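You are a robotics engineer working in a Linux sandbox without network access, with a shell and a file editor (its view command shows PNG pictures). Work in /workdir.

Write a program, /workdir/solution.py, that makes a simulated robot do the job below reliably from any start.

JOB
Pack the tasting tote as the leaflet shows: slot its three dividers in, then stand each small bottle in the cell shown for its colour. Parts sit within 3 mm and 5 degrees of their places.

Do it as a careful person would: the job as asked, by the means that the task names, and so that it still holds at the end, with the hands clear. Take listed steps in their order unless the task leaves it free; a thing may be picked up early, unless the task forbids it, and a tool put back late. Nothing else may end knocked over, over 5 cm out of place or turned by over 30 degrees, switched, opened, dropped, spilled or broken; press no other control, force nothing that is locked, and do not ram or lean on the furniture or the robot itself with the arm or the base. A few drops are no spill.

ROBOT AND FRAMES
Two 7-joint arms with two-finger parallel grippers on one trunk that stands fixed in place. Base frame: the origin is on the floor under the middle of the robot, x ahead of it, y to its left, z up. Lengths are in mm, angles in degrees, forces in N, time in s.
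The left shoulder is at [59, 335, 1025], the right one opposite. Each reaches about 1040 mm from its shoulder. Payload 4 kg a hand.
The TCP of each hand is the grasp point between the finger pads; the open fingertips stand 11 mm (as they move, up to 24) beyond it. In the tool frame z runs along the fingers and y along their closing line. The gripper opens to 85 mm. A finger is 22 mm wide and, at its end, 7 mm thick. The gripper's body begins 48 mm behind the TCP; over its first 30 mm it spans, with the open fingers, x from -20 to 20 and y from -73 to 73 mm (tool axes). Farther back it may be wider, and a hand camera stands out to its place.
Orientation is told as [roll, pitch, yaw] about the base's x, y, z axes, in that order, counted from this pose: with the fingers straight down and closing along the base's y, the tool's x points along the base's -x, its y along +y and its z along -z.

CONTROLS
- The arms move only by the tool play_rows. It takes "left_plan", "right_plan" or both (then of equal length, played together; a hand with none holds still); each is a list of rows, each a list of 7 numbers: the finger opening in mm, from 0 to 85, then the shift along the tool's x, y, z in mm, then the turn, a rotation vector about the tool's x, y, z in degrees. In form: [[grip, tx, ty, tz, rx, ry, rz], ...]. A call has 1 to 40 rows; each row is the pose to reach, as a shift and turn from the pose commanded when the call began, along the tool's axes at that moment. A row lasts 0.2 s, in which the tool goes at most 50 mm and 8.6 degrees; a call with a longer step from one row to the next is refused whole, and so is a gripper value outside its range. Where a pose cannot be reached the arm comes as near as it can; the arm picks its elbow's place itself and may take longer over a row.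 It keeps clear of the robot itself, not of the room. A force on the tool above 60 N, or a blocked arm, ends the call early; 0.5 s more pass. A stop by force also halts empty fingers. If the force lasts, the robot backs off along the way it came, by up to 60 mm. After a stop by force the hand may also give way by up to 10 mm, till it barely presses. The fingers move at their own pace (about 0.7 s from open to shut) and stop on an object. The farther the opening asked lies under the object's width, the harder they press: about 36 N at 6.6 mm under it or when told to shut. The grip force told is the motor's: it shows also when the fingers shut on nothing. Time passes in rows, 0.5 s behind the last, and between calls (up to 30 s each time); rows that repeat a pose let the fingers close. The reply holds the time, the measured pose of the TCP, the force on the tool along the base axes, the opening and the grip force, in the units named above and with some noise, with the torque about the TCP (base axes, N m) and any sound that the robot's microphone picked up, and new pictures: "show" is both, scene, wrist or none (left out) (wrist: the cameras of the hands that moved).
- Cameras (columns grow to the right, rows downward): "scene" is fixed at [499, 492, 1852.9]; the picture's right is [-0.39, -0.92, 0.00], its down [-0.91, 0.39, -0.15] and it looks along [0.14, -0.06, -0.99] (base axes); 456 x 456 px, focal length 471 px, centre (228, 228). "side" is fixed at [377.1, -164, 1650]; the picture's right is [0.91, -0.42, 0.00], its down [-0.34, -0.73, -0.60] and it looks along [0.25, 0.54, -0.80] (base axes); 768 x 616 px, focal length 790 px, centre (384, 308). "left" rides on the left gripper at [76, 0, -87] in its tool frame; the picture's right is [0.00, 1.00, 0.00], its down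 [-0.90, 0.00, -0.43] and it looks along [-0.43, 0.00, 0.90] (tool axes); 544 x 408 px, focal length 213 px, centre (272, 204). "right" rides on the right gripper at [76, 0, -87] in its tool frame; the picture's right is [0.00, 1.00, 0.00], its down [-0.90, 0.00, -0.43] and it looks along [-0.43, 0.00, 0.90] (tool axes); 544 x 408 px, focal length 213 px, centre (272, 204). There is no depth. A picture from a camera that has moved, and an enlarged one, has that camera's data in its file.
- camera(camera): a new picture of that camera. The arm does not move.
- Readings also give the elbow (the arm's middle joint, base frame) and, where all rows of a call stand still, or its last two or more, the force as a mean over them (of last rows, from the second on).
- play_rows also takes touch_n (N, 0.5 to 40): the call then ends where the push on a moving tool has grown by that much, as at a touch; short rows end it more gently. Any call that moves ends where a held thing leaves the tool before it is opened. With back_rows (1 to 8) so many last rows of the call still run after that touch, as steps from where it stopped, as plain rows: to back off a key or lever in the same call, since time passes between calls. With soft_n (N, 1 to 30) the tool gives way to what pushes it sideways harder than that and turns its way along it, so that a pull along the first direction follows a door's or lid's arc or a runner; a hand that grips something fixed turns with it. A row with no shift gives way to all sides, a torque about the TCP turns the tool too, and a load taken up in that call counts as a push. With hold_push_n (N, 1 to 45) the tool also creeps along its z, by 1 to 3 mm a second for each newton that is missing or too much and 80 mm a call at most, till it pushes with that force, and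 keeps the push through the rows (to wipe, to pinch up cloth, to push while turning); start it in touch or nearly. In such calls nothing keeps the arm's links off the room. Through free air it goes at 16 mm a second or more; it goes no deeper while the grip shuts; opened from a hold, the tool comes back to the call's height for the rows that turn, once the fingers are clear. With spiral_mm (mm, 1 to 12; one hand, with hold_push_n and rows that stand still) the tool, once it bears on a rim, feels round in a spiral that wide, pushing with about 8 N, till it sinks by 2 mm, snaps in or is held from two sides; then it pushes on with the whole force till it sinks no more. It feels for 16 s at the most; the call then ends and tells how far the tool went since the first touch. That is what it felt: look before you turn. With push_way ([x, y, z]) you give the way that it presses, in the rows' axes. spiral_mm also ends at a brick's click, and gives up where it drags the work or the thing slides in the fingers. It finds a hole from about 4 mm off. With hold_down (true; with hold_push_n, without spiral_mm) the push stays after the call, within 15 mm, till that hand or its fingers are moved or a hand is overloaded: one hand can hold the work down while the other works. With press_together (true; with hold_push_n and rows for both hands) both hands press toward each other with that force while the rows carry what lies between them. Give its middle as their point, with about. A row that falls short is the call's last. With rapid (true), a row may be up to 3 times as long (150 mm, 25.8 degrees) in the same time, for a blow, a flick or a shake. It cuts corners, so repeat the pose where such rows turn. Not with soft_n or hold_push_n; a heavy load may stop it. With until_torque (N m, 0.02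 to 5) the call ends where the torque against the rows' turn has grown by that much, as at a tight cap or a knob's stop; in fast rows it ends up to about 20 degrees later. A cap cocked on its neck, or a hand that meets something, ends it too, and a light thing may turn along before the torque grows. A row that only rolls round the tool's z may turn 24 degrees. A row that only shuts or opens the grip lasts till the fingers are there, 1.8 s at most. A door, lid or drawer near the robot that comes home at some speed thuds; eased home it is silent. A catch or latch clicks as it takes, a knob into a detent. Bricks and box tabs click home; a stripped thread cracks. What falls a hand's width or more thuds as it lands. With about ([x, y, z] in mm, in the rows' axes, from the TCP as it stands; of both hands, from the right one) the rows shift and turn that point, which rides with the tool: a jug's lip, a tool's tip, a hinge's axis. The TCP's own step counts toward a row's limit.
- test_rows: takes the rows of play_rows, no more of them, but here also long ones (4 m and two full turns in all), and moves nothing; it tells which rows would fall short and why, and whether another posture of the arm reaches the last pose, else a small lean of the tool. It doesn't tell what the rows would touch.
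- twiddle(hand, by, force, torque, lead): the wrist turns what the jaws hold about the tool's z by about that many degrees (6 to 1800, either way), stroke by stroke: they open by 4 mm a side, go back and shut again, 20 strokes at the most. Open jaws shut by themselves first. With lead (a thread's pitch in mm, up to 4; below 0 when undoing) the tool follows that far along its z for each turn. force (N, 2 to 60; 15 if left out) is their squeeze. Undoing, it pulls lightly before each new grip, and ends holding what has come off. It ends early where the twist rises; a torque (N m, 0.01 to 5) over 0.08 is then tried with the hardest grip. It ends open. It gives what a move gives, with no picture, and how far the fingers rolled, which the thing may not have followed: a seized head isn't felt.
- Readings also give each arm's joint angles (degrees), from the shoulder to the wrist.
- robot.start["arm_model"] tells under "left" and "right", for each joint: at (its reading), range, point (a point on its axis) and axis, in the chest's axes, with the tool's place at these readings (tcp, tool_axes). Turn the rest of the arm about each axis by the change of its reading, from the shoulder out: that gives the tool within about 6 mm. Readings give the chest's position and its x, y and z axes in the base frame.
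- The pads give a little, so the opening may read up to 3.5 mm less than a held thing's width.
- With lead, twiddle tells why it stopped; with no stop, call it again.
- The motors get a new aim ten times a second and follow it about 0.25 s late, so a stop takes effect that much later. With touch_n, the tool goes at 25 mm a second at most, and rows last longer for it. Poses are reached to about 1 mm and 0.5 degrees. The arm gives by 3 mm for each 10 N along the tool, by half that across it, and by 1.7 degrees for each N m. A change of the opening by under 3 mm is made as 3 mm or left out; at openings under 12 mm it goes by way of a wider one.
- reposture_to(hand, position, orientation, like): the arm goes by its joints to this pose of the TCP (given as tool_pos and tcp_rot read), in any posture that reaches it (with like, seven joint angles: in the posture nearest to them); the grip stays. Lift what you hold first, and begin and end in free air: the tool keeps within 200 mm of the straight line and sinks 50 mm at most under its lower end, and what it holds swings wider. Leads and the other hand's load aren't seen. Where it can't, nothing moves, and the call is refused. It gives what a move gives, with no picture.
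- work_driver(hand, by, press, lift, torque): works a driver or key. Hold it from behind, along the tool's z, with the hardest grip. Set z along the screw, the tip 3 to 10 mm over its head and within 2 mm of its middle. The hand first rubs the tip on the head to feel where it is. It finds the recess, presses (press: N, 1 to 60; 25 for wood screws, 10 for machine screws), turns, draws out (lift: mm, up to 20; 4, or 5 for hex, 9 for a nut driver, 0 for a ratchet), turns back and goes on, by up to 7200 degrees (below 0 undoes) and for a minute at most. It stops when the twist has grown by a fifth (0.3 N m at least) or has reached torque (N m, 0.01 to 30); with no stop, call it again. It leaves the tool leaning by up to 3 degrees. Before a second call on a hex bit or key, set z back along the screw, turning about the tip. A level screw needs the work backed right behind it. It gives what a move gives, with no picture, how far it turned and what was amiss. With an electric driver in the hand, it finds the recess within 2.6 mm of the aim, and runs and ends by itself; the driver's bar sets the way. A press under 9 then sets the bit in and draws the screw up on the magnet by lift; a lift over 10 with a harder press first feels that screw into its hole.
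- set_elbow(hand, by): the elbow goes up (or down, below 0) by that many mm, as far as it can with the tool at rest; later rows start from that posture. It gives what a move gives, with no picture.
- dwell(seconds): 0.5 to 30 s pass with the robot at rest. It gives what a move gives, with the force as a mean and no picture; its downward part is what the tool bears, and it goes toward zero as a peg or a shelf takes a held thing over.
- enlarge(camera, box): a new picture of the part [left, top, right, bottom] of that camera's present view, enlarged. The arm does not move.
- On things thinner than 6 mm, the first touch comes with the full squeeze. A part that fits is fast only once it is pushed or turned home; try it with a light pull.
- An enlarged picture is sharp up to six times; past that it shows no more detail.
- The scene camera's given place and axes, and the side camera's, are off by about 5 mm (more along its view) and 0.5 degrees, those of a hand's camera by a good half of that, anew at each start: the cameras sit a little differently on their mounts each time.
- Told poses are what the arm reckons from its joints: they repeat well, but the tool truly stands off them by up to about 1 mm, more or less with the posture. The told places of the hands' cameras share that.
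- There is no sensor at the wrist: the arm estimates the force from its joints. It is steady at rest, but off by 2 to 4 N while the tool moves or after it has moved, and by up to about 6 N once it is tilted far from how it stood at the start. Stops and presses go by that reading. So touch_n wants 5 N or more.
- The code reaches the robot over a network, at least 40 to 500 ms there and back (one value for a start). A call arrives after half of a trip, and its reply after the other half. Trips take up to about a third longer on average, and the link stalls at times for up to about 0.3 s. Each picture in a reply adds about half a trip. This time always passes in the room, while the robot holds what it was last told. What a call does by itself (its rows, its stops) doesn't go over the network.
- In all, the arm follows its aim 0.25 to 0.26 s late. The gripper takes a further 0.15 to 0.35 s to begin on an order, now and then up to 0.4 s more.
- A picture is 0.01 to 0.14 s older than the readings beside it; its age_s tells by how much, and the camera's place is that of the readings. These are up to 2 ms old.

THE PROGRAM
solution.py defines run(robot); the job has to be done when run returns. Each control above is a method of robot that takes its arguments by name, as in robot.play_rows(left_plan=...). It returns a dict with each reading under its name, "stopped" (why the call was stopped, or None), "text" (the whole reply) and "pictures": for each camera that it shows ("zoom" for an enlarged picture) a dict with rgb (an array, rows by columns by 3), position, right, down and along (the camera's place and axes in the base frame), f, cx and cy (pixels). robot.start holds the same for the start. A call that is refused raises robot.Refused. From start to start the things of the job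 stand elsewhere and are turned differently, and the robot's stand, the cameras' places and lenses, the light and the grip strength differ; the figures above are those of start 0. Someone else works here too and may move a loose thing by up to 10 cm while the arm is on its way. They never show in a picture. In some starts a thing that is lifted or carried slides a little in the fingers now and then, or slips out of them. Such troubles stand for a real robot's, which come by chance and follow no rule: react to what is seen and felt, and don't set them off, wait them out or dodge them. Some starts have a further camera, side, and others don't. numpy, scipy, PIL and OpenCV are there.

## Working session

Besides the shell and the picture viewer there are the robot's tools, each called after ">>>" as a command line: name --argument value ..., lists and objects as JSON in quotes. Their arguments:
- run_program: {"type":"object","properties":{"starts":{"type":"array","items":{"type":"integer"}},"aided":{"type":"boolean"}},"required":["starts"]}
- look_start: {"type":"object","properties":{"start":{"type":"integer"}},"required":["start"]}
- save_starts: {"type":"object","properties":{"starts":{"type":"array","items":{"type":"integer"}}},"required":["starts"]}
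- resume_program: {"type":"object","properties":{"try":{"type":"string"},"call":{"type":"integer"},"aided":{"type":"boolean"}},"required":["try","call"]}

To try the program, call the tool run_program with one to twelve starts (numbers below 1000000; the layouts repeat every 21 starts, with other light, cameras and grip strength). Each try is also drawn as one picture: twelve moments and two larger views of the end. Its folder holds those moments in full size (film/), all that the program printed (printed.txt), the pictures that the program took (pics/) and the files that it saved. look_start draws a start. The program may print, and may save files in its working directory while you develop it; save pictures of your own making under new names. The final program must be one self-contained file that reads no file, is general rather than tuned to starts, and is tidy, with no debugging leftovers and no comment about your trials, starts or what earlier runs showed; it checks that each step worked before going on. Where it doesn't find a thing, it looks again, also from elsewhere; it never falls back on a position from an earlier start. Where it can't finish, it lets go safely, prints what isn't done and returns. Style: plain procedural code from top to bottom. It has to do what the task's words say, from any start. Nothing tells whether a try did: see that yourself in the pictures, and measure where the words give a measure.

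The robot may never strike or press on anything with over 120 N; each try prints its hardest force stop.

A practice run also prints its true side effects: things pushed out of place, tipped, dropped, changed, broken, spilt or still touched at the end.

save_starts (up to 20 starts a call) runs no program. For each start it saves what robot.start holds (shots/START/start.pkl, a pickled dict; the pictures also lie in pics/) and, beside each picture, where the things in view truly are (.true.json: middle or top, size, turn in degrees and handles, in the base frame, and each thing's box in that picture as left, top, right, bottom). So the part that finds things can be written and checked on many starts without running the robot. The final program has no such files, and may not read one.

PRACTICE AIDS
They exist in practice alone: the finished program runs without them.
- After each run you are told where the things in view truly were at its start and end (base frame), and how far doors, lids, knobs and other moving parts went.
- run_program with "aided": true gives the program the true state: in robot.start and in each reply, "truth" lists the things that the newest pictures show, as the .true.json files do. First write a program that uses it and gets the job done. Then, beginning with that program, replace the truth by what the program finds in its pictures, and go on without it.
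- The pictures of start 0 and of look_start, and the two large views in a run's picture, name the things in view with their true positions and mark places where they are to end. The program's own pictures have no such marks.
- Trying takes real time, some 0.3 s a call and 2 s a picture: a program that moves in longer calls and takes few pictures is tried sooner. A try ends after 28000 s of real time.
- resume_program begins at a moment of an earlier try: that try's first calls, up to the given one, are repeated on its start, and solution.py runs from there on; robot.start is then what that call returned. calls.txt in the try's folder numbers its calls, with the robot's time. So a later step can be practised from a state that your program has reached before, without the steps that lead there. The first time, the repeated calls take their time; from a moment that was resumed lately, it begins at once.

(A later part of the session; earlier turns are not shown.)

```bash
cd /workdir; cat dev/p2_move.py; cat dev/recorder.py
```

```text
# ---------------------------------------------------------------- moving

def note(w, reply):
    """Keep the newest readings."""
    for hand in (w.left, w.right):
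        if hand.name + "_tool_pos" in reply:
            turn = Rotation.from_euler("xyz", reply[hand.name + "_tcp_rot"], degrees=True)
            hand.pose = frame(*reply[hand.name + "_tool_pos"])
            hand.pose[:3, :3] = turn.as_matrix() @ np.diag([-1.0, 1, -1])
            hand.width = reply[hand.name + "_grip_width"]


def move(w, path, grip, speed=40.0, hand=None, **options):
    """Go through the poses on straight lines, at speed mm a row. Returns why the arm stopped short, or None."""
    hand = hand or w.left
    steps, last = [], hand.aim
    for goal in path:
        d = offset(last, goal)
        count = int(np.ceil(max(np.linalg.norm(d[:3]) / speed, np.linalg.norm(d[3:]) / 8, 0.5)))
        steps += [last @ nudge(d * (k + 1) / count) for k in range(count)]
        last = goal
    while steps:
        rows = []
        while steps and len(rows) < 38 and (not rows or np.linalg.norm(rows[-1][4:]) < 150):
            last = steps.pop(0)
            rows.append([float(grip), *offset(hand.aim, last).tolist()])
        reply = w.robot.play_rows(**{hand.name + "_plan": rows + rows[-1:] * 2}, **options)
        note(w, reply)
        lag = offset(last, hand.pose)
        if reply["stopped"] or np.linalg.norm(lag[:3]) > 6 or np.linalg.norm(lag[3:]) > 2.5:
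            hand.aim = hand.pose
            return reply["stopped"] or "the pose is out of reach"
        hand.aim = last @ nudge(lag * 0.4)
    return None


def must_move(w, path, grip, speed=40.0, hand=None):
    """Move an empty hand. Late word of a part that has left it is no reason to stop."""
    stopped = move(w, path, grip, speed, hand)
    if stopped and "left the tool" in stopped:
        stopped = move(w, path[-1:], grip, speed, hand)
    if stopped:
        raise Trouble(f"the arm was stopped on its way: {stopped}")


def set_grip(w, grip):
    """Open or shut the left fingers where they are. Returns the opening."""
    note(w, w.robot.play_rows(left_plan=[[float(grip), 0, 0, 0, 0, 0, 0]] * 3))
    return w.left.width


def rise(w, grip):
    """Lift the empty left hand above everything."""
    heights = np.linspace(0, SAFE_HEIGHT - w.left.aim[2, 3], 5)
    if heights[-1] > 5:
        must_move(w, [within_reach(raised(w.left.aim, h)) for h in heights[1:]], grip)


def travel(w, goal):
    """Take the empty left hand, open, to a pose above everything."""
    rise(w, w.left.width)
    start, goal = w.left.aim, within_reach(goal)
    d = offset(start, goal)
    count = int(max(np.linalg.norm(d[:3]) / 70, np.linalg.norm(d[3:]) / 15, abs(heading(goal) - heading(start)) / 15))
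    must_move(w, [within_reach(blend(start, goal, t)) for t in np.linspace(0, 1, count + 2)[1:]], 85)


def get_ready(w, hand):
    """Lift a hand and take the arm to its working posture."""
    must_move(w, [raised(hand.aim, max(0, SAFE_HEIGHT + 95 - hand.aim[2, 3]))], 85, hand=hand)
    position, orientation, joints = READY[hand.name]
    note(w, w.robot.reposture_to(hand=hand.name, position=position, orientation=orientation, like=joints))
    hand.aim = hand.pose


# ---------------------------------------------------------------- planning

def wrist_offset(pose):
    return pose[:3, 3] - WRIST * pose[:3, 2] - SHOULDER


def wrist_bend(pose):
    """The angle between the forearm and the fingers, with the elbow up."""
    d = wrist_offset(pose)
    length = min(np.linalg.norm(d), UPPER_ARM + FOREARM - 1)
    inner = np.arccos(np.clip((FOREARM ** 2 + length ** 2 - UPPER_ARM ** 2) / (2 * FOREARM * length), -1, 1))
    slope = np.arcsin(np.clip(d[2] / length, -1, 1)) - inner
    forearm = np.r_[d[:2] / np.hypot(d[0], d[1]) * np.cos(slope), np.sin(slope)]
    return np.degrees(np.arccos(np.clip(forearm @ pose[:3, 2], -1, 1)))


def within_reach(pose):
    """The pose, shifted level so that the arm is not stretched out, upright, or bent too far at the wrist."""
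    d = wrist_offset(pose)
    level = np.hypot(d[0], d[1])
    elbow = UPPER_ARM * np.array([np.cos(np.radians(STEEPEST)), np.sin(np.radians(STEEPEST))])
    nearest = elbow[0] + np.sqrt(max(0, FOREARM ** 2 - (d[2] - elbow[1]) ** 2))
    farthest = np.sqrt(max(0, MAX_STRETCH ** 2 - d[2] ** 2))
    for inwards in range(0, 100, 5):
        shifted = frame(*(d[:2] * ((np.clip(level, nearest, farthest) - inwards) / level - 1))) @ pose
        if wrist_bend(shifted) < MAX_BEND:
            break
    return shifted


def strain(pose):
    """A cost for postures near the arm's limits."""
    d, bend = wrist_offset(pose), wrist_bend(pose)
    length, twist = np.linalg.norm(d), abs(wrap(heading(pose) - bearing((0, 0), d)))
    return (max(0, length - 700) * 0.15 + max(0, 330 - length) * 0.3 + max(0, 25 - bend)
            + max(0, bend - 105) * 3 + max(0, twist - 100) + twist * 0.03)


def column(pose, straight):
    """Poses from one straight upwards and then on to a safe height, or None where out of reach."""
    if abs(wrap(heading(pose) - bearing(SHOULDER, pose[:3, 3]))) > 115 or abs(pose[2, 1]) > 0.85:
        return None
    poses = [withdrawn(pose, distance) for distance in (0, 20, straight)]
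    if not all(np.allclose(within_reach(p), p) for p in poses):
        return None
    heights = np.linspace(0, max(HEADROOM, SAFE_HEIGHT - poses[2][2, 3]), 4)
    return poses + [within_reach(raised(poses[2], h)) for h in heights[1:]]


def column_cost(poses, opening, obstacles):
    """How poor a column is for the open hand."""
    if poses is None:
        return np.inf
    hand = hand_balls(opening)
    balls = np.vstack([placed(p, hand) for p in poses])
    gap = min(clearance(balls, obstacles), (balls[:, 2] - balls[:, 3]).min() - TABLE)
    drawn = np.linalg.norm(poses[-1][:2, 3] - poses[2][:2, 3])
    if gap < 1.5:
        return np.inf
    return (max(0, 10 - gap) ** 2 * 0.5 + drawn * 0.3 + 30 * abs(poses[0][2, 1])
            + max(strain(poses[0]), strain(poses[-1])) + 0.5 * strain(poses[2]))


def grasps(part):
    """The tool's possible poses in a part's frame, as (cost, pose, opening). A fallen part is offered more."""
    opening = OPENING[part.kind]
    if part.kind == "bottle" and fallen(part):
        return [(0.2 * abs(abs(lean) - 60) + back, hand_pose((0, 0, z), 0, lean) @ frame(z=-back), width)
                for z, width in ((85, 64), (50, 64), (170, opening)) for back in (3, 13)
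                for lean in range(-135, 136, 15) if abs(lean) >= 30]
    if part.kind == "bottle":
        return [(0.5 * abs(lean - 25) + 10 - depth, hand_pose((-2, 0, 185 - depth), 0, lean), opening)
                for lean in range(10, 61, 5) for depth in (10, 4)]
    top = np.array(OUTLINE[part.kind][2:])[::-1]
    leans, xs, depths = range(0, 51, 5), (0, -15, 15), (6, 0)
    if fallen(part):
        leans, xs, depths = range(-50, 51, 10), np.linspace(top[0, 0] + 13, top[-1, 0] - 13, 9), (6, 0, -10)
    return [(0.4 * abs(lean - 5) + 0.6 * abs(x) + 2 * (6 - depth),
             hand_pose((x, 0, np.interp(x, *top.T) - depth), 0, lean), opening)
            for lean in leans for x in xs for depth in depths]


def nearest_way(kind, pose, like):
    """Of the poses that leave a part looking the same, the one turned most like the given pose."""
    turn = heading(np.linalg.inv(pose) @ like)
    return pose @ frame(yaw=turn if kind == "bottle" else turn - wrap(turn, 180))


def entry_height(kind):
    """How far above its seat a part hangs just clear of what it goes into."""
    return {"short": TOTE_Z - TOTE_FLOOR, "long": EXTENT["short"][2], "bottle": EXTENT["long"][2]}[kind] + 8


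def best_column(kind, places, grasp, opening, straight, obstacles):
    """The cheapest column over one of the places, with the part turned any way that looks the same: (cost, poses)."""
    columns = [column(place @ frame(yaw=turn) @ grasp, straight)
               for place in places for turn in range(0, 360, 15 if kind == "bottle" else 180)]
    costs = [column_cost(poses, opening, obstacles) for poses in columns]
    return min(costs), columns[int(np.argmin(costs))]


def free_spots(w, part, lying):
    """A few poses for a bottle on the bare table, with room around it."""
    spots = [frame(x, y, TABLE) for x in range(X_RANGE[0] + 60, 760, 50) for y in range(0, 750, 50)]
    if lying:
        spots = [spot @ frame(40, 0, BODY_R, turn) @ nudge([-90, 0, 0, 0, 90, 0])
                 for spot in spots for turn in range(90, 271, 45)]
    obstacles = surroundings(w, without=part)
    room = np.array([min(clearance(placed(spot, part_balls("bottle")), obstacles), 70) for spot in spots])
    distances = np.linalg.norm([spot[:2, 3] - where(part)[:2, 3] for spot in spots], axis=1)
    return [spots[k] for k in np.argsort(distances - 12 * room)[:8]]


def plan_move(w, part, places, entry):
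    """Choose one grasp that serves both for taking the part and for setting it in one of the places."""
    obstacles = surroundings(w, without=part)
    around = surroundings(w) if fallen(part) else obstacles
    lift = entry_height(part.kind) if part.on is w.tote or fallen(part) and part.kind != "bottle" else 40
    best, least = None, np.inf
    for cost, grasp, opening in sorted(grasps(part), key=lambda g: g[0]):
        if cost >= least:
            break
        take_cost, take = best_column(part.kind, [where(part)], grasp, opening, lift, around)
        if cost + take_cost < least:
            put_cost, put = best_column(part.kind, places, grasp, opening, entry, obstacles)
            if cost + take_cost + put_cost < least:
                least = cost + take_cost + put_cost
                best = SimpleNamespace(grasp=grasp, opening=opening, take=take, lift=lift,
                                       goal=put[0] @ np.linalg.inv(grasp))
    return best


def plan_part(w, part):
    """Plan a part's way to its seat, or None. A bottle that cannot go there directly goes to a better spot."""
    plan = None
    if part.kind != "bottle" or not fallen(part):
        plan = plan_move(w, part, [w.tote.pose @ part.seat], entry_height(part.kind))
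    if part.kind == "bottle":
        for lying in (False, True):
            plan = plan or plan_move(w, part, free_spots(w, part, lying), 40)
    return plan


def route(start, goal, radius, obstacles, count):
    """Points of a smooth, short way over the table that passes over other things as little as it can."""
    t = np.linspace(0, 1, count)[:, None]
    sizes = np.linspace(0, 0.5 * np.linalg.norm(goal - start), 400)[:, None, None]
    first, second = np.random.default_rng(0).normal(size=(2, 400, 1, 2)) * sizes
    ways = start + t * (goal - start) + 3 * t * (1 - t) * ((1 - t) * first + t * second)
    balls = np.insert(ways, [2, 2], [TABLE + HEADROOM + radius, radius + 3], axis=2)
    toll = 1 + (rise_needed(balls.reshape(-1, 4), obstacles).reshape(-1, count) / 60) ** 2
    toll += 10 * ((ways[..., 0] < X_RANGE[0] + 40) | (ways[..., 0] > max(start[0], goal[0]) + 40))
    lengths = np.linalg.norm(np.gradient(ways, axis=1), axis=2)
    return ways[np.argmin((toll * lengths).sum(1))]


def carry_path(w, part, start, goal):
    """Tool poses that carry the held part low over the bare table, and higher where things stand."""
    obstacles = surroundings(w, without=part)
    balls = np.vstack([hand_balls(w.left.width), placed(w.grip.pose @ part.pose, part_balls(part.kind))])
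    turn = max(np.linalg.norm(offset(start, goal)[3:]), abs(heading(goal) - heading(start)))
    count = 3 + int(np.linalg.norm(goal[:2, 3] - start[:2, 3]) / 20 + turn / 20)
    points = route(start[:2, 3], goal[:2, 3], EXTENT[part.kind][0], obstacles, count)
    poses = [blend(start, goal, t) for t in np.linspace(-0.25, 1.1, count).clip(0, 1)]
    along = np.r_[0, np.cumsum(np.linalg.norm(np.diff(points, axis=0), axis=1))]
    needed = np.r_[start[2, 3], np.full(count - 2, TABLE), goal[2, 3]]
    for _ in range(4):
        heights = maximum_filter1d((needed - 3 * np.abs(along - along[:, None])).max(1), 3)
        for pose, point, height in zip(poses, points, heights):
            pose[:3, 3] = *point, height
        path = [within_reach(pose) for pose in poses]
        needs = rise_needed(np.vstack([placed(pose, balls) for pose in path]), obstacles).reshape(count, -1).max(1)
        needed = np.where(needs > 0, heights + needs, needed)
    return path + [goal]



import inspect as _inspect, pickle as _pickle, traceback as _tb
_TRACE = []
_REC = []
def _snap(w):
    out = {}
    for k, t in enumerate([w.tote, w.stand] + w.parts):
        out[(t.name, k if t.kind == 'short' else 0)] = (None if t.pose is None or (t.on is not None and t.on.pose is None) else where(t), getattr(t.on, 'name', None), t.seat)
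    return dict(things=out, mounts=(w.left.mount, w.right.mount), gains=(getattr(w.left, 'gain', None), getattr(w.right, 'gain', None)))
def trace(label, part, *values):
    w = _inspect.stack(0)[1].frame.f_locals.get('w')
    _TRACE.append(dict(call=len(_REC[0].log) - 1, label=label, part=getattr(part, 'name', None), values=values, world=_snap(w) if w else None))
class _Recorder:
    def __init__(self, robot):
        self._r = robot; self.Refused = robot.Refused; self.start = robot.start; self.log = []; self.last = robot.start
        self._add('start', {}, robot.start, '')
    def _add(self, name, kw, reply, tag):
        r = dict(reply)
        if 'pictures' in r:
            r['pictures'] = {k: {**p, 'rgb': cv2.imencode('.png', np.ascontiguousarray(p['rgb']))[1]} for k, p in r['pictures'].items()}
        self.log.append(dict(name=name, kw=kw, r=r, tag=tag))
    def save(self):
        _pickle.dump(self.log, open('rec.pkl', 'wb')); _pickle.dump(_TRACE, open('trace.pkl', 'wb'))
    def __getattr__(self, name):
        f = getattr(self._r, name)
        def call(**kw):
            tag = '<'.join(fr.function for fr in _inspect.stack(0)[1:6])
            reply = f(**kw); self.last = reply
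            self._add(name, kw, reply, tag)
            return reply
        return call
_run = run
def run(robot):
    rec = _Recorder(robot); _REC.append(rec)
    try:
        _run(rec)
    except Exception:
        print(_tb.format_exc()[-330:])
    finally:
        rec.save()
```

```bash
cd /workdir; cat dev/p3_cam.py
```

```text
# ---------------------------------------------------------------- pictures

def camera_pose(picture):
    pose = frame(*picture["position"])
    axes = np.array([picture["right"], picture["down"], picture["along"]]).T
    pose[:3, :3] = Rotation.from_matrix(axes).as_matrix()
    return pose


def look(w, hand, around=None):
    """Take a picture with a hand's camera, enlarged so that it just holds the given points."""
    if around is None:
        return make_view(w, hand, w.robot.camera(camera=hand.name)["pictures"][hand.name])
    first = w.robot.start["pictures"][hand.name]
    q = apply(np.linalg.inv(hand.pose @ hand.camera), around)
    pixels = q[:, :2] / np.maximum(q[:, 2:], 1) * first["f"] + (first["cx"], first["cy"])
    full = np.array(first["rgb"].shape[1::-1], float)
    half = full / 2 * np.clip((np.ptp(pixels, axis=0) / full).max(), 1 / 6, 1)
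    if half[0] > 0.45 * full[0]:
        return look(w, hand)
    middle = np.clip((pixels.min(0) + pixels.max(0)) / 2, half, full - half)
    reply = w.robot.enlarge(camera=hand.name, box=np.r_[middle - half, middle + half].tolist())
    return make_view(w, hand, reply["pictures"]["zoom"])


def make_view(w, hand, picture):
    """A picture ready for use. Its place is taken from the tool's, since the two move as one."""
    told = camera_pose(picture)
    told[:3, 3] = (hand.pose @ hand.camera)[:3, 3]
    view = SimpleNamespace(hand=hand, told=told, rgb=picture["rgb"].astype(np.float32), paints=None,
                           f=picture["f"], centre=np.array([picture["cx"], picture["cy"]]) - 0.5,
                           fingers=placed(w.left.pose, hand_balls(w.left.width)),
                           free=(picture["rgb"].max(2) < 252).astype(np.float32))
    pixels, q = project(view, view.fingers[:, :3])
    for (u, v), depth, radius in zip(pixels, q[:, 2], view.fingers[:, 3]):
        if depth > 1.5 * radius:
            cv2.circle(view.free, (int(u), int(v)), int(1.15 * radius * view.f / depth), 0, -1)
    palm, _ = project(view, apply(hand.pose, (20, 0, -48)))
    view.free[max(0, int(palm[1])):] = 0
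    return view


def eye_pose(view):
    return view.told @ view.hand.mount


def project(view, points):
    """The pixels of points, and the points in the camera's frame."""
    q = apply(np.linalg.inv(eye_pose(view)), points)
    return q[..., :2] / np.maximum(q[..., 2:], 1) * view.f + view.centre, q


def inside(view, pixels, margin=0):
    return ((pixels >= margin) & (pixels <= np.array(view.rgb.shape[1::-1]) - 1 - margin)).all(-1)


def sample(image, pixels):
    """The image's values at an array of pixels (rows, columns, 2)."""
    return cv2.remap(image, pixels.astype(np.float32), None, cv2.INTER_LINEAR, borderMode=cv2.BORDER_REPLICATE)


def bounds(thing, margin):
    """The corners of a box around a thing."""
    x, y, z = EXTENT[thing.kind]
    return apply(where(thing), [(i * (x + margin), j * (y + margin), k)
                                for i in (-1, 1) for j in (-1, 1) for k in (-margin / 2, z + margin / 2)])


# ---------------------------------------------------------------- finding things by colour

def balance(view):
    """Take a camera's colour gains from the table top, the bluer part of the work area."""
    pixels, _ = project(view, np.mgrid[X_RANGE[0]:X_RANGE[1]:10, Y_RANGE[0]:Y_RANGE[1]:10, TABLE:TABLE + 1]
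                        .reshape(3, -1).T)
    colours = sample(view.rgb, pixels[None, inside(view, pixels)])[0]
    blueness = (colours[:, 2] - colours[:, 0]) / (colours.sum(1) + 60)
    view.hand.gain = np.array(PAINTS["table"][0]) / np.median(colours[blueness > np.percentile(blueness, 40)], 0)


def tint(rgb):
    """Two measures of hue and a weak one of brightness."""
    return np.log(np.asarray(rgb, np.float32) + 10) @ np.float32([[1, 0, 0.1], [-1, -1, 0.1], [0, 1, 0.1]])


def paint(view, names):
    """For each pixel, how likely it shows one of the named paints."""
    if view.paints is None:
        seen = tint(cv2.GaussianBlur(view.rgb, None, 0.7) * view.hand.gain)
        miss = np.array([np.min([((seen - t) ** 2).sum(-1) for t in tint(shades)], 0)
                         for shades in PAINTS.values()])
        odds = np.exp((miss.min(0) - miss) / 0.01)
        view.paints = dict(zip(PAINTS, odds / odds.sum(0)))
    if tuple(names) not in view.paints:
        view.paints[tuple(names)] = sum(view.paints[name] for name in names)
    return view.paints[tuple(names)]


def screen(w, views, thing):
    """Note for each pixel how far a thing can be told there: others may hide it, or look like it."""
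    others = neighbours(w, thing)
    alike = [t for t in others if MATERIAL[t.kind] == MATERIAL[thing.kind] != "glass"]
    for view in views:
        eye, (height, width) = eye_pose(view), view.free.shape
        pixels = np.stack(np.meshgrid(np.arange(1, width, 3), np.arange(1, height, 3)), -1)
        rays = np.insert((pixels.reshape(-1, 2) - view.centre) / view.f, 2, 1, axis=1) @ eye[:3, :3].T
        depth, twin = (ranges(eye[:3, 3], rays, solids_of(things)).reshape(pixels.shape[:2])
                       for things in (others, alike))
        depth = cv2.erode(depth * (twin > 1e5), np.ones((3, 3)))
        depth = cv2.resize(depth, (width, height), interpolation=cv2.INTER_NEAREST) * view.free
        view.limit = np.pad(depth[1:-1, 1:-1], 1)


def likeness(views, marks, poses):
    """For each pose, how well the groups of marks (points, paints) fall on their paints. Unseen, it is 0.3."""
    if len(poses) > 4000:
        return np.concatenate([likeness(views, marks, poses[k:k + 4000]) for k in range(0, len(poses), 4000)])
    total = 0
    for points, names in marks:
        hits = seen = 0
        for view in views:
            into = (np.linalg.inv(eye_pose(view)) @ poses)[:, :3].astype(np.float32)
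            q = into @ np.c_[points, np.ones(len(points))].T.astype(np.float32)
            pixels = q[:, :2] / np.maximum(q[:, 2:], 1) * view.f + view.centre[:, None] + 0.5
            u, v = (pixels[:, k].clip(0, view.limit.shape[1 - k] - 1).astype(int) for k in (0, 1))
            shown = (0 < q[:, 2]) & (q[:, 2] < view.limit[v, u])
            hits = hits + (paint(view, names)[v, u] * shown).sum(1)
            seen = seen + shown.sum(1)
        unseen = np.maximum(0.5 * len(views) * len(points) - seen, 0)
        total += len(points) * (hits + 0.3 * unseen) / (seen + unseen)
    return total / sum(len(points) for points, _ in marks)


def pose_grid(xs, ys, z, yaws):
    poses = np.array([frame(z=z, yaw=yaw) for yaw in yaws])[None].repeat(len(xs) * len(ys), 0)
    poses[:, :, :2, 3] = np.stack(np.meshgrid(xs, ys), -1).reshape(-1, 1, 2)
    return poses.reshape(-1, 4, 4)


def climb(views, marks, pose, spread):
    """Improve a pose by trying ever smaller changes. Returns the score and the pose."""
    random = np.random.default_rng(0)
    for scale in (1, 0.7, 0.5, 0.35, 0.25, 0.15):
        steps = random.normal(size=(300, 6)) * spread * scale
        scores = likeness(views, marks, pose @ nudge(steps))
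        pose = pose @ nudge(steps[np.argsort(scores)[-15:]].mean(0))
    return likeness(views, marks, pose[None])[0], pose


def search(views, marks, poses, spread=(6, 6, 0, 0, 0, 5)):
    """The best score and pose, starting from a list of rough poses."""
    scores = likeness(views, marks, poses)
    found = []
    for _ in range(4):
        best = poses[np.argmax(scores)]
        found.append(climb(views, marks, best, np.array(spread)))
        scores[(np.linalg.norm(poses[:, :3, 3] - best[:3, 3], axis=1) < 25)
               & (np.abs(poses[:, :3, :3] - best[:3, :3]).max((1, 2)) < 0.5)] = 0
    return max(found, key=lambda f: f[0])


def ring(radius, z, count=8):
    angles = np.arange(count) * 2 * np.pi / count
    return np.c_[radius * np.cos(angles), radius * np.sin(angles), np.full(count, z)]


def border(corners, step):
    """Points along a closed polygon."""
    corners = np.array(corners, float)
    return np.vstack([np.linspace(a, b, int(np.ceil(np.linalg.norm(b - a) / step)), endpoint=False)
                      for a, b in zip(corners, np.roll(corners, -1, 0))])


def rectangle(x, y, z):
    return [(-x, -y, z), (x, -y, z), (x, y, z), (-x, y, z)]


def marks(w, thing):
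    """Points on a thing, each with the paints that may show there."""
    if thing.kind == "bottle":
        return [(np.vstack([ring(9, 183), ring(9, 166), ring(9, 148)]), [thing.colour]),
                (ring(21, 108), [thing.colour, "dark"]), (ring(18, 20), [thing.colour, "dark", "paper"])]
    if thing.kind in OUTLINE:
        middle = np.array([0, 0, EXTENT[thing.kind][2] / 2])
        edge = border([(x, 0, z) for x, z in OUTLINE[thing.kind]], 35) - middle
        return [(middle + np.vstack([edge * 0.9, edge[::2] * 0.55]), ["board"]),
                (middle + edge * 1.15, [name for name in PAINTS if name != "board"])]
    x, y, z = (TOTE_X, TOTE_Y, TOTE_Z) if thing.kind == "tote" else EXTENT["stand"]
    carried = [part for part in w.parts if part.on is thing]
    names = ["wood"] + ["board"] * bool(carried)
    names += [name for part in carried if part.kind == "bottle" for name in (part.colour, "dark")]
    found = [(np.vstack([border(rectangle(x - 3, y - 3, z), 30), border(rectangle(x - 4, y - 4, 4), 60),
                         rectangle(x / 2, y / 2, z)]), list(set(names)))]
    for part in carried:
        points, names = marks(w, part)[0]
        found.append((apply(part.pose, points[points[:, 2] > z]), names))
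        if thing.kind == "stand" and part.kind == "long":
            ears = [(x, 0, height) for x in (-82, -74, 74, 82) for height in (10, 35, 60, 85)]
            found.append((apply(frame(yaw=180) @ part.pose, ears), [name for name in PAINTS if name != "board"]))
    return found


# ---------------------------------------------------------------- measuring things by their edges

def line(a, b):
    a, b = np.array(a, float), np.array(b, float)
    count = max(7, int(np.linalg.norm(b - a) / 2.5))
    return a + (b - a) * ((np.arange(count) + 1) / (count + 1))[:, None]


def prism_edges(corners, depth, eye):
    """The edges of a convex prism that face the eye."""
    corners, depth = np.array(corners, float), np.array(depth, float)
    following = np.roll(corners, -1, 0)
    outward = np.cross(following - corners, depth)
    outward *= np.sign(((corners - corners.mean(0)) * outward).sum(1))[:, None]
    side_seen = ((eye - corners) * outward).sum(1) > 0
    edges = []
    for shift, face_seen in ((0, (eye - corners[0]) @ depth < 0), (depth, (eye - corners[0] - depth) @ depth > 0)):
        edges += [line(a + shift, b + shift) for a, b, seen in zip(corners, following, side_seen) if seen or face_seen]
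    return edges + [line(a, a + depth) for a, seen in zip(corners, side_seen ^ np.roll(side_seen, 1)) if seen]


def bottle_edges(eye):
    """The top of the cap, the sides of cap and body, and the bands around them."""
    towards, distance = np.arctan2(eye[1], eye[0]), np.hypot(eye[0], eye[1])

    def arc(radius, z, first, last):
        angles = towards + np.linspace(first, last, int(radius * (last - first) / 2.5) + 3)
        return np.c_[radius * np.cos(angles), radius * np.sin(angles), np.full(len(angles), z)]

    edges = [arc(CAP_R, 185, -3.1, 3.1)]
    for radius, top, bands in ((CAP_R, 185, [140]), (BODY_R, 100, [2.5, 22, 97.5])):
        half = np.arccos(min(1, radius / distance))
        if distance - radius > 0.2 * (eye[2] - top):
            edges += [arc(radius, z, -0.85 * half, 0.85 * half) for z in bands]
            edges += [line(end, (*end[:2], top)) for end in arc(radius, bands[0], -half, half)[[0, -1]]]
    if eye[2] - 103 > 3 * distance:
        edges += [arc(BODY_R, 103, 1.0, 2.3), arc(BODY_R, 103, -2.3, -1.0)]
    return edges


def edges(kind, eye):
    """A thing's edges as rows of points in its own frame, as seen from the eye."""
    if kind == "bottle":
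        return bottle_edges(eye)
    if kind in OUTLINE:
        slots = [line((x + side, np.copysign(2, eye[1]), low), (x + side, np.copysign(2, eye[1]), high))
                 for x, low, high in SLOTS[kind] for side in (-2.6, 2.6)]
        return prism_edges([(x, -2, z) for x, z in OUTLINE[kind]], (0, 4, 0), eye) + slots * bool(abs(eye[1]) > 60)
    x, y, z = (TOTE_X, TOTE_Y, TOTE_Z) if kind == "tote" else EXTENT["stand"]
    return prism_edges(rectangle(x, y, 0), (0, 0, z), eye)


def leverage(view, pose, points, normals):
    """How far edge points move across their edges, in pixels, as the thing and as the camera moves."""
    _, q = project(view, apply(pose, points))
    pull = np.c_[normals, -(normals * q[:, :2]).sum(1) / q[:, 2]] * (view.f / q[:, 2:])
    own = pull @ eye_pose(view)[:3, :3].T @ pose[:3, :3]
    return np.c_[own, np.radians(np.cross(points, own))], -np.c_[pull, np.radians(np.cross(q, pull))]


def scan(w, view, thing, pieces, reach):
    """Read the contrast across the visible edges of pieces that move with a thing, up to reach mm away."""
    pose, eye = where(thing), eye_pose(view)[:3, 3]
    scale = view.f / np.linalg.norm(bounds(pieces[0], 0).mean(0) - eye)
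    steps = np.arange(-int(2 * reach * scale) - 8, int(2 * reach * scale) + 9) / 2
    rows = []
    for piece in pieces:
        place = where(piece)
        lines = [apply(place, e) for e in edges(piece.kind, apply(np.linalg.inv(place), eye))]
        blocked = hidden(eye, np.vstack(lines), surroundings(w, piece), view.fingers)
        for points, unseen in zip(lines, np.split(blocked, np.cumsum([len(e) for e in lines]))):
            pixels, q = project(view, points)
            along = np.gradient(pixels, axis=0)
            length = np.linalg.norm(along, axis=1)
            seen = ~unseen & inside(view, pixels, 3) & (q[:, 2] > 30)
            seen &= length > 0.2 * scale * np.linalg.norm(points[1] - points[0])
            if seen.sum() < 3:
                continue
            normals = along[seen, ::-1] * (1, -1) / length[seen, None]
            colours = sample(view.rgb, pixels[seen, None] + steps[:, None] * normals[:, None])
            slope = gaussian_filter1d(uniform_filter1d(colours, 3, axis=0), 2, axis=1, order=1)
            contrast = 2 * np.linalg.norm(slope, axis=2) / (colours.mean((1, 2))[:, None] + 25)
            rows.append((apply(np.linalg.inv(pose), points[seen]), normals, (normals * pixels[seen]).sum(1), contrast))
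    if not rows:
        return None
    points, normals, levels, contrast = (np.concatenate(column) for column in zip(*rows))
    return SimpleNamespace(view=view, points=points, normals=normals, levels=levels, contrast=contrast,
                           steps=steps, scale=scale)


def lock_on(w, views, thing, pieces, spread):
    """Move a thing, within the spread, to where most of its edges lie on edges in the pictures."""
    spread = np.array(spread, float)
    lever = np.array([1, 1, 1, 2, 2, 1.6])
    axes = [np.linspace(-s, s, 2 * int(s * k) + 1) * (s * k >= 1) for s, k in zip(spread, lever)]
    tries = np.stack(np.meshgrid(*axes), -1).reshape(-1, 6)
    score = -1e-3 * np.abs(tries).sum(1)
    for found in filter(None, (scan(w, view, thing, pieces, (spread * lever).sum()) for view in views)):
        strength = gaussian_filter1d(found.contrast / (found.contrast + 0.06), found.scale, axis=1)
        for row, rates in zip(strength, leverage(found.view, where(thing), found.points, found.normals)[0]):
            score += row.take(np.rint(2 * (tries @ rates - found.steps[0])).astype(int), mode="clip")
    thing.pose = thing.pose @ nudge(tries[np.argmax(score)])


def match(found):
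    """Shift each scanned point's level onto the nearest clear edge, and weigh it."""
    c = found.contrast
    peaks = (c[:, 1:-1] > c[:, :-2]) & (c[:, 1:-1] >= c[:, 2:]) & (c[:, 1:-1] > 0.02)
    appeal = peaks * np.sqrt(c[:, 1:-1]) * np.exp(-0.5 * (found.steps[1:-1] / (1 + found.scale)) ** 2)
    k = appeal.argmax(1) + 1
    before, peak, after = (c[np.arange(len(c)), k + i] for i in (-1, 0, 1))
    part = ((after - before) / np.maximum(2 * (2 * peak - before - after), 1e-9)).clip(-0.5, 0.5)
    found.levels = found.levels + found.steps[k] + part / 2
    found.weights = peaks.any(1) * peak / (peak + 0.03)
    return found


def adjust(thing, matches, doubt, hands=(), looseness=1.0):
    """Least squares for a thing's pose, and for some hands' camera mounts, near their present values.

    Returns the share of the edge points that fit."""
    prior = 1 / np.maximum(np.r_[doubt, looseness * np.tile(MOUNT_DOUBT, len(hands))], 1e-4) ** 2
    moved, fitting = np.zeros(len(prior)), [[False]]
    for softness in (6, 3, 1.5, 1, 1):
        normal, gain, fitting = np.diag(prior), -prior * moved, [[False]]
        for found in matches:
            pose, noise = where(thing), 0.4 + 0.3 * found.scale
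            pixels, _ = project(found.view, apply(pose, found.points))
            miss = (found.levels - (pixels * found.normals).sum(1)) / noise
            by_thing, by_camera = leverage(found.view, pose, found.points, found.normals)
            rows = np.hstack([by_thing] + [by_camera * (hand is found.view.hand) for hand in hands]) / noise
            weights = 0.1 * found.weights / (1 + (miss / softness) ** 2)
            normal += rows.T @ (rows * weights[:, None])
            gain += rows.T @ (miss * weights)
            fitting.append((np.abs(miss) < 1.5) & (found.weights > 0))
        step = np.linalg.solve(normal, gain)
        moved += step
        thing.pose = thing.pose @ nudge(step[:6])
        for hand, change in zip(hands, step[6:].reshape(-1, 6)):
            hand.mount = hand.mount @ nudge(change)
    return np.concatenate(fitting).mean()


def edge_matches(w, views, thing, pieces):
    return [match(found) for found in (scan(w, view, thing, pieces, 2) for view in views) if found]


def measure(w, views, thing, spread, pieces=None):
    """Fit a thing to its edges. The spread tells how far it may be off, along and about its axes.

    Returns the share of its edges that are found."""
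    pieces = pieces or [thing]
    lock_on(w, views, thing, pieces, spread)
    for _ in range(3):
        share = adjust(thing, edge_matches(w, views, thing, pieces), np.array(spread) / 2)
    return share
```

```bash
cd /workdir; sed -n 1,290p dev/p4_job.py
```

```text
# ---------------------------------------------------------------- looking round

def find(w, views, thing):
    """Search for a thing that stands on the table, near its last place if it has one. Returns (score, pose)."""
    step = 7 if thing.kind == "bottle" else 12
    xs, ys = np.arange(*X_RANGE, step), np.arange(*Y_RANGE, step)
    yaws = {"bottle": [0], "tote": range(0, 180, 12), "stand": range(0, 360, 15)}[thing.kind]
    if thing.pose is not None:
        xs, ys = xs[abs(xs - thing.pose[0, 3]) < 130], ys[abs(ys - thing.pose[1, 3]) < 130]
        yaws = [0] if thing.kind == "bottle" else heading(thing.pose) + np.arange(-36, 37, 12)
    spread = (4, 4, 0, 0, 0, 0) if thing.kind == "bottle" else (6, 6, 0, 0, 0, 5)
    poses = pose_grid(xs, ys, TABLE, yaws)
    for solid in solids_of(neighbours(w, thing)):
        poses = poses[gaps(poses[:, :, 3] * (1, 1, 1, EXTENT[thing.kind][1] - 12), solid) > 0]
    screen(w, views, thing)
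    return search(views, marks(w, thing), poses, spread)


def measure_widely(w, views, thing):
    """Fit the tote or the stand to its edges from a rough place. Returns the share of them that are found."""
    pieces = [thing] + [part for part in w.parts if part.on is thing]
    measure(w, views, thing, (36, 36, 0, 0, 0, 9), pieces)
    return measure(w, views, thing, (8, 8, 0, 0, 0, 3), pieces)


def follow(w, views):
    """Find again whatever no longer stands on the table where it stood."""
    for thing in known(w):
        if thing.on is None and not fallen(thing):
            score, pose = find(w, views, thing)
            before, present = thing.pose, likeness(views, marks(w, thing), thing.pose[None])[0]
            if score > max(0.65, present + (0.15 if thing.kind == "bottle" else 0.05)):
                thing.pose = pose
                if thing.kind != "bottle" and measure_widely(w, views, thing) < 0.5:
                    thing.pose = pose if score > present + 0.15 else before
                trace("moved", thing, present, score, offset(before, thing.pose))


def loose_marks(w, part):
    """Marks for a part that may lie any way, counted from a spot that shows its paint, and that spot's pose."""
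    groups = marks(w, part)
    anchor = groups[0][0].mean(0)
    if part.kind == "bottle":
        groups[1:] = [(np.vstack([ring(9, 130, 4), ring(16, 110, 4), ring(18, 9)]), ["dark"]),
                      (np.vstack([ring(20, 32), ring(20, 88)]), [part.colour, "paper"]),
                      (ring(24, 170), [name for name in PAINTS if name != part.colour])]
    return [(points - anchor, names) for points, names in groups], frame(*anchor)


def loose_guesses(w, views, part):
    """Rough poses for a part that may lie any way: it is turned about the spots that show its paint."""
    groups, anchor = loose_marks(w, part)
    poses = np.vstack([pose_grid(np.arange(*X_RANGE, 10), np.arange(*Y_RANGE, 10), TABLE + z, [0])
                       for z in range(3, 200, 10)])
    poses = poses[np.argsort(likeness(views, [(ring(5, 0, 3), groups[0][1])], poses))[-1200:]].repeat(100, 0)
    poses[:, :3, :3] = Rotation.random(len(poses), np.random.default_rng(0)).as_matrix()
    heights = poses[:, 2, :3] @ (part_balls(part.kind)[::5, :3] - anchor[:3, 3]).T + poses[:, 2, 3:]
    poses = poses[heights.min(1) > TABLE - 10]
    poses = poses[np.argsort(likeness(views, groups, poses))[-16:]]
    found = sorted((climb(views, groups, pose, np.full(6, 10)) for pose in poses), key=lambda f: -f[0])
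    turns = [0] if part.kind == "bottle" else [0, 90, 180, 270]
    return [pose @ nudge([0, 0, 0, 0, turn, 0]) @ np.linalg.inv(anchor) for _, pose in found[:3] for turn in turns]


def fit_loose(w, views, part, pose):
    """Fit a part that may lie any way, by its colours and then by its edges. Returns a merit of up to 2."""
    groups, anchor = loose_marks(w, part)
    part.on, part.pose = None, climb(views, groups, pose @ anchor, np.full(6, 5))[1] @ np.linalg.inv(anchor)
    for _ in range(4):
        share = adjust(part, edge_matches(w, views, part, [part]), np.full(6, 2.0))
    return share + likeness(views, groups, (part.pose @ anchor)[None])[0]


def locate(w, views, part, least):
    """Search for a part in the seats, in the stand, on the table and wherever it may have fallen."""
    part.on = part.pose = None
    rests = [(w.tote, other.seat) for other in w.parts if other.kind == part.kind]
    rests += [(None, find(w, views, part)[1])] if part.kind == "bottle" else [(w.stand, slot) for slot in stand_slots()]
    screen(w, views, part)
    found = []
    for part.on, part.pose in rests:
        colour = likeness(views, marks(w, part), where(part)[None])[0]
        if colour > 0.5:
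            share = measure(w, views, part, (3, 3, 0, 0, 0, 0) if part.kind == "bottle" else (12, 1, 0, 2, 0, 0))
            found.append((colour + share + 0.1, part.on, part.pose))
    for pose in loose_guesses(w, views, part):
        merit = fit_loose(w, views, part, pose)
        found.append((merit + 0.03 * part.pose[2, 2], None, part.pose))
    merit, part.on, part.pose = max(found, key=lambda f: f[0])
    trace("located", part, merit, getattr(part.on, "name", None), where(part)[:3, 3], where(part)[2, 2], np.array([f[0] for f in found]))
    if merit < least:
        part.on = part.pose = None
    return part.pose is not None


def look_round(w, lookouts):
    """Pictures of the whole table, from the left hand at each lookout (x, y, lean)."""
    views = []
    for x, y, lean in lookouts:
        travel(w, hand_pose((x, y, 1150), 0, lean))
        views.append(look(w, w.left))
    return views + [look(w, w.right, WORK_AREA)]


def read_leaflet(view):
    """The two rows of colours in the leaflet's plan, back row first, or None if they are not all in view."""
    dark = (paint(view, ["dark"]) > 0.5).astype(np.uint8)
    contours, tree = cv2.findContours(dark, cv2.RETR_CCOMP, cv2.CHAIN_APPROX_NONE)
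    discs = {colour: [] for colour in COLOURS}
    for k, contour in enumerate(contours):
        (u, v), radius = cv2.minEnclosingCircle(contour)
        if tree[0, k, 3] >= 0 and radius > 3 and cv2.contourArea(contour) > 1.5 * radius ** 2:
            spot = ring(radius / 3, 0)[None, :, :2] + (u, v)
            shares = [sample(paint(view, [colour]), spot).mean() for colour in COLOURS]
            if max(shares) > 0.5:
                discs[COLOURS[np.argmax(shares)]].append((u, v, COLOURS[np.argmax(shares)]))
    grid = np.array([(1, across, down) for down in range(2) for across in range(3)])
    for chosen in product(*discs.values()):
        chosen = sorted(chosen, key=lambda disc: disc[0])
        pairs = [sorted(chosen[k:k + 2], key=lambda disc: disc[1]) for k in (0, 2, 4)]
        rows = list(zip(*pairs))
        pixels = np.array([disc[:2] for row in rows for disc in row])
        fit = np.linalg.lstsq(grid, pixels, rcond=None)[0]
        if np.abs(grid @ fit - pixels).max() < 0.15 * np.linalg.det(fit[1:]) / np.linalg.norm(fit[1]):
            return [[disc[2] for disc in row] for row in rows]
    return None


def label_side(w, views):
    """-1 or 1: the long wall of the tote, along its y, that bears the label. 0 if neither wall is seen."""
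    vote = 0.0
    for view, side in product(views, (-1, 1)):
        points = apply(w.tote.pose, [(x, side * (TOTE_Y + 1), z) for x in range(-40, 41, 10) for z in (40, 44, 48)])
        eye, (pixels, _) = eye_pose(view)[:3, 3], project(view, points)
        seen = inside(view, pixels) & ~hidden(eye, points, surroundings(w), view.fingers)
        if seen.any():
            height = np.linalg.norm(pixels[2] - pixels[0])
            vote += side * height * seen.mean() * (0.35 - sample(paint(view, ["wood"]), pixels[None, seen]).mean())
    return int(np.sign(vote)) if abs(vote) > 0.3 else 0


def calibrate(w):
    """Learn how both cameras sit on their hands, from the tote seen from several sides. Returns the views."""
    radial = bearing(SHOULDER, w.tote.pose[:3, 3])
    views, matches = [], []
    for turn in (70, 0, -70):
        travel(w, frame(*w.tote.pose[:2, 3], 0, radial + turn) @ hand_pose((-170, 0, SAFE_HEIGHT), 0, 35))
        views.append(look(w, w.left, bounds(w.tote, 30)))
        rough = w.tote.pose
        if measure(w, views[-1:], w.tote, (12, 12, 7, 0, 0, 3)) < 0.6:
            w.tote.pose = rough
            return None
        matches += edge_matches(w, views[-1:], w.tote, [w.tote])
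        w.tote.pose = frame(*w.tote.pose[:2, 3], TABLE, heading(w.tote.pose))
    w.left.mount, before = np.eye(4), w.left.mount
    if adjust(w.tote, matches, (8, 8, 0.5, 0, 0, 4), [w.left]) < 0.7:
        w.left.mount = before
        return None
    views.append(look(w, w.right, bounds(w.tote, 30)))
    measured = w.tote.pose
    share = measure(w, views[-1:], w.tote, (9, 9, 7, 0, 0, 1))
    matches = edge_matches(w, views[-1:], w.tote, [w.tote])
    w.tote.pose = measured
    return views if share > 0.5 and adjust(w.tote, matches, np.zeros(6), [w.right]) > 0.6 else None


def survey(w):
    """Find all things, read the leaflet, and give each part its seat."""
    views = []
    for hand in (w.right, w.left):
        get_ready(w, hand)
    missing = [w.tote, w.stand] + [part for part in w.parts if part.kind == "bottle"]
    for lookouts in LOOKOUTS:
        views += look_round(w, lookouts)
        for view in views[1], views[3]:
            balance(view)
        for thing in missing:
            score, pose = find(w, views, thing)
            thing.pose = pose if score > 0.58 else None
            trace("found", thing, score)
        missing = [thing for thing in missing if thing.pose is None]
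        if not missing:
            break
    else:
        raise Trouble("not found: " + ", ".join(thing.name for thing in missing))

    for y in (180, 330, 50, 480):
        travel(w, hand_pose((660, y, 1110), 0, 42))
        rows = read_leaflet(look(w, w.left, [(x, y + side, z) for x, z in ((880, 750), (1100, 900))
                                             for side in (-200, 200)]))
        if rows:
            break
    else:
        raise Trouble("the plan on the leaflet cannot be read")

    for _ in range(3):
        views = calibrate(w)
        side = label_side(w, views) if views else 0
        if side:
            break
        follow(w, look_round(w, LOOKOUTS[0]))
    else:
        raise Trouble("the tote and its label cannot be made out")
    if side > 0:
        w.tote.pose = w.tote.pose @ frame(yaw=180)

    def farthest_first(seats):
        return sorted(seats, key=lambda seat: -np.linalg.norm((w.tote.pose @ seat[0])[:2, 3] - SHOULDER[:2]))

    shorts = farthest_first([(frame(s * PITCH / 2, 0, TOTE_FLOOR, 90), None) for s in (-1, 1)])
    for part, (seat, _) in zip(w.parts, shorts + [(frame(z=TOTE_FLOOR), None)]):
        part.seat = seat
    bottles = {part.colour: part for part in w.parts[3:]}
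    del w.parts[3:]
    for r, row in enumerate(rows):
        cells = [(frame((c - 1) * PITCH, (0.5 - r) * PITCH, TOTE_FLOOR), colour) for c, colour in enumerate(row)]
        for seat, colour in farthest_first(cells):
            bottles[colour].seat = seat
            w.parts.append(bottles[colour])


# ---------------------------------------------------------------- handling the parts

def measure_standing(w, views, part):
    """Measure a part that waits to be taken, and first what it stands in. Returns whether it is there."""
    if fallen(part):
        share = measure(w, views, part, (2, 2, 2, 1, 1, 1))
        trace("standing", part, share)
        return share > 0.3
    base = part.on or part
    before = base.pose
    pieces = [base] + [p for p in w.parts if p.on is base is w.stand]
    share = measure(w, views, base, (8, 8, 0, 0, 0, 3) if part.on else (10, 10, 0, 0, 0, 0), pieces)
    trace("standing", part, share)
    if share < 0.45:
        base.pose = before
        return False
    if part.on:
        before = part.pose
        if measure(w, views, part, (3, 3, 0, 0, 0, 0) if part.kind == "bottle" else (1, 0.5, 0, 2.5, 0, 0)) < 0.6:
            part.pose = before
    return True


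def hold(w, part, pose, grasp):
    """Note that the left fingers now hold a part that had this pose. The pads bring it into their middle."""
    x, _, z = apply(np.linalg.inv(pose), w.left.pose[:3, 3])
    w.grip.pose = np.eye(4)
    w.grip.pose[:3, :3] = grasp[:3, :3].T
    part.on, part.pose = w.grip, frame(-x, 0, -z)


def holding(w, part):
    low, high = (20, 53) if part.kind == "bottle" else (1.5, 7)
    return low < w.left.width < high


def centre_camera(w, view, part):
    """Correct the left camera's mount by how far from the middle of the fingers a divider seems to hang."""
    middle = w.grip.pose
    share = measure(w, [view], w.grip, (2, 2.5, 2, 0, 1, 0.6), [part])
    matches = edge_matches(w, [view], w.grip, [part])
    w.grip.pose = middle
    if share > 0.5:
        adjust(w.grip, matches, (6, 0, 6, 0, 3, 0), [w.left], 0.4)
    trace("centred", part, share, offset(np.eye(4), w.left.mount))
    w.grip.pose = middle


def measure_held(w, views, part):
    """Measure how a part hangs in the fingers. Returns how far it has slid down since last seen."""
    tries = [(0, 0), (0, 6), (11, 6), (22, 6)] if part.kind == "bottle" else [(0, 0), (11, 0), (22, 0)]
    before = best = w.grip.pose
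    most = 0.45
    for slide, roll in tries:
        spread = (3, 1.5 if part.kind == "bottle" else 0, 6, roll, 3, 0)
        w.grip.pose = before @ frame(z=-slide)
        share = measure(w, views, w.grip, spread, [part])
        if np.linalg.norm(offset(before, w.grip.pose)[3:]) > 2.5:
            share = measure(w, views, w.grip, spread, [part])
        if share > most:
            best, most = w.grip.pose, share + 0.05
        if share > 0.7:
            break
    w.grip.pose = best
    if part.kind == "long":  # Its end lies right under the left camera, which places it best.
        measure(w, views[:1], w.grip, (3, 0, 0, 0, 0, 0), [part])
        trace("endwise", part, offset(best, w.grip.pose)[0])
```

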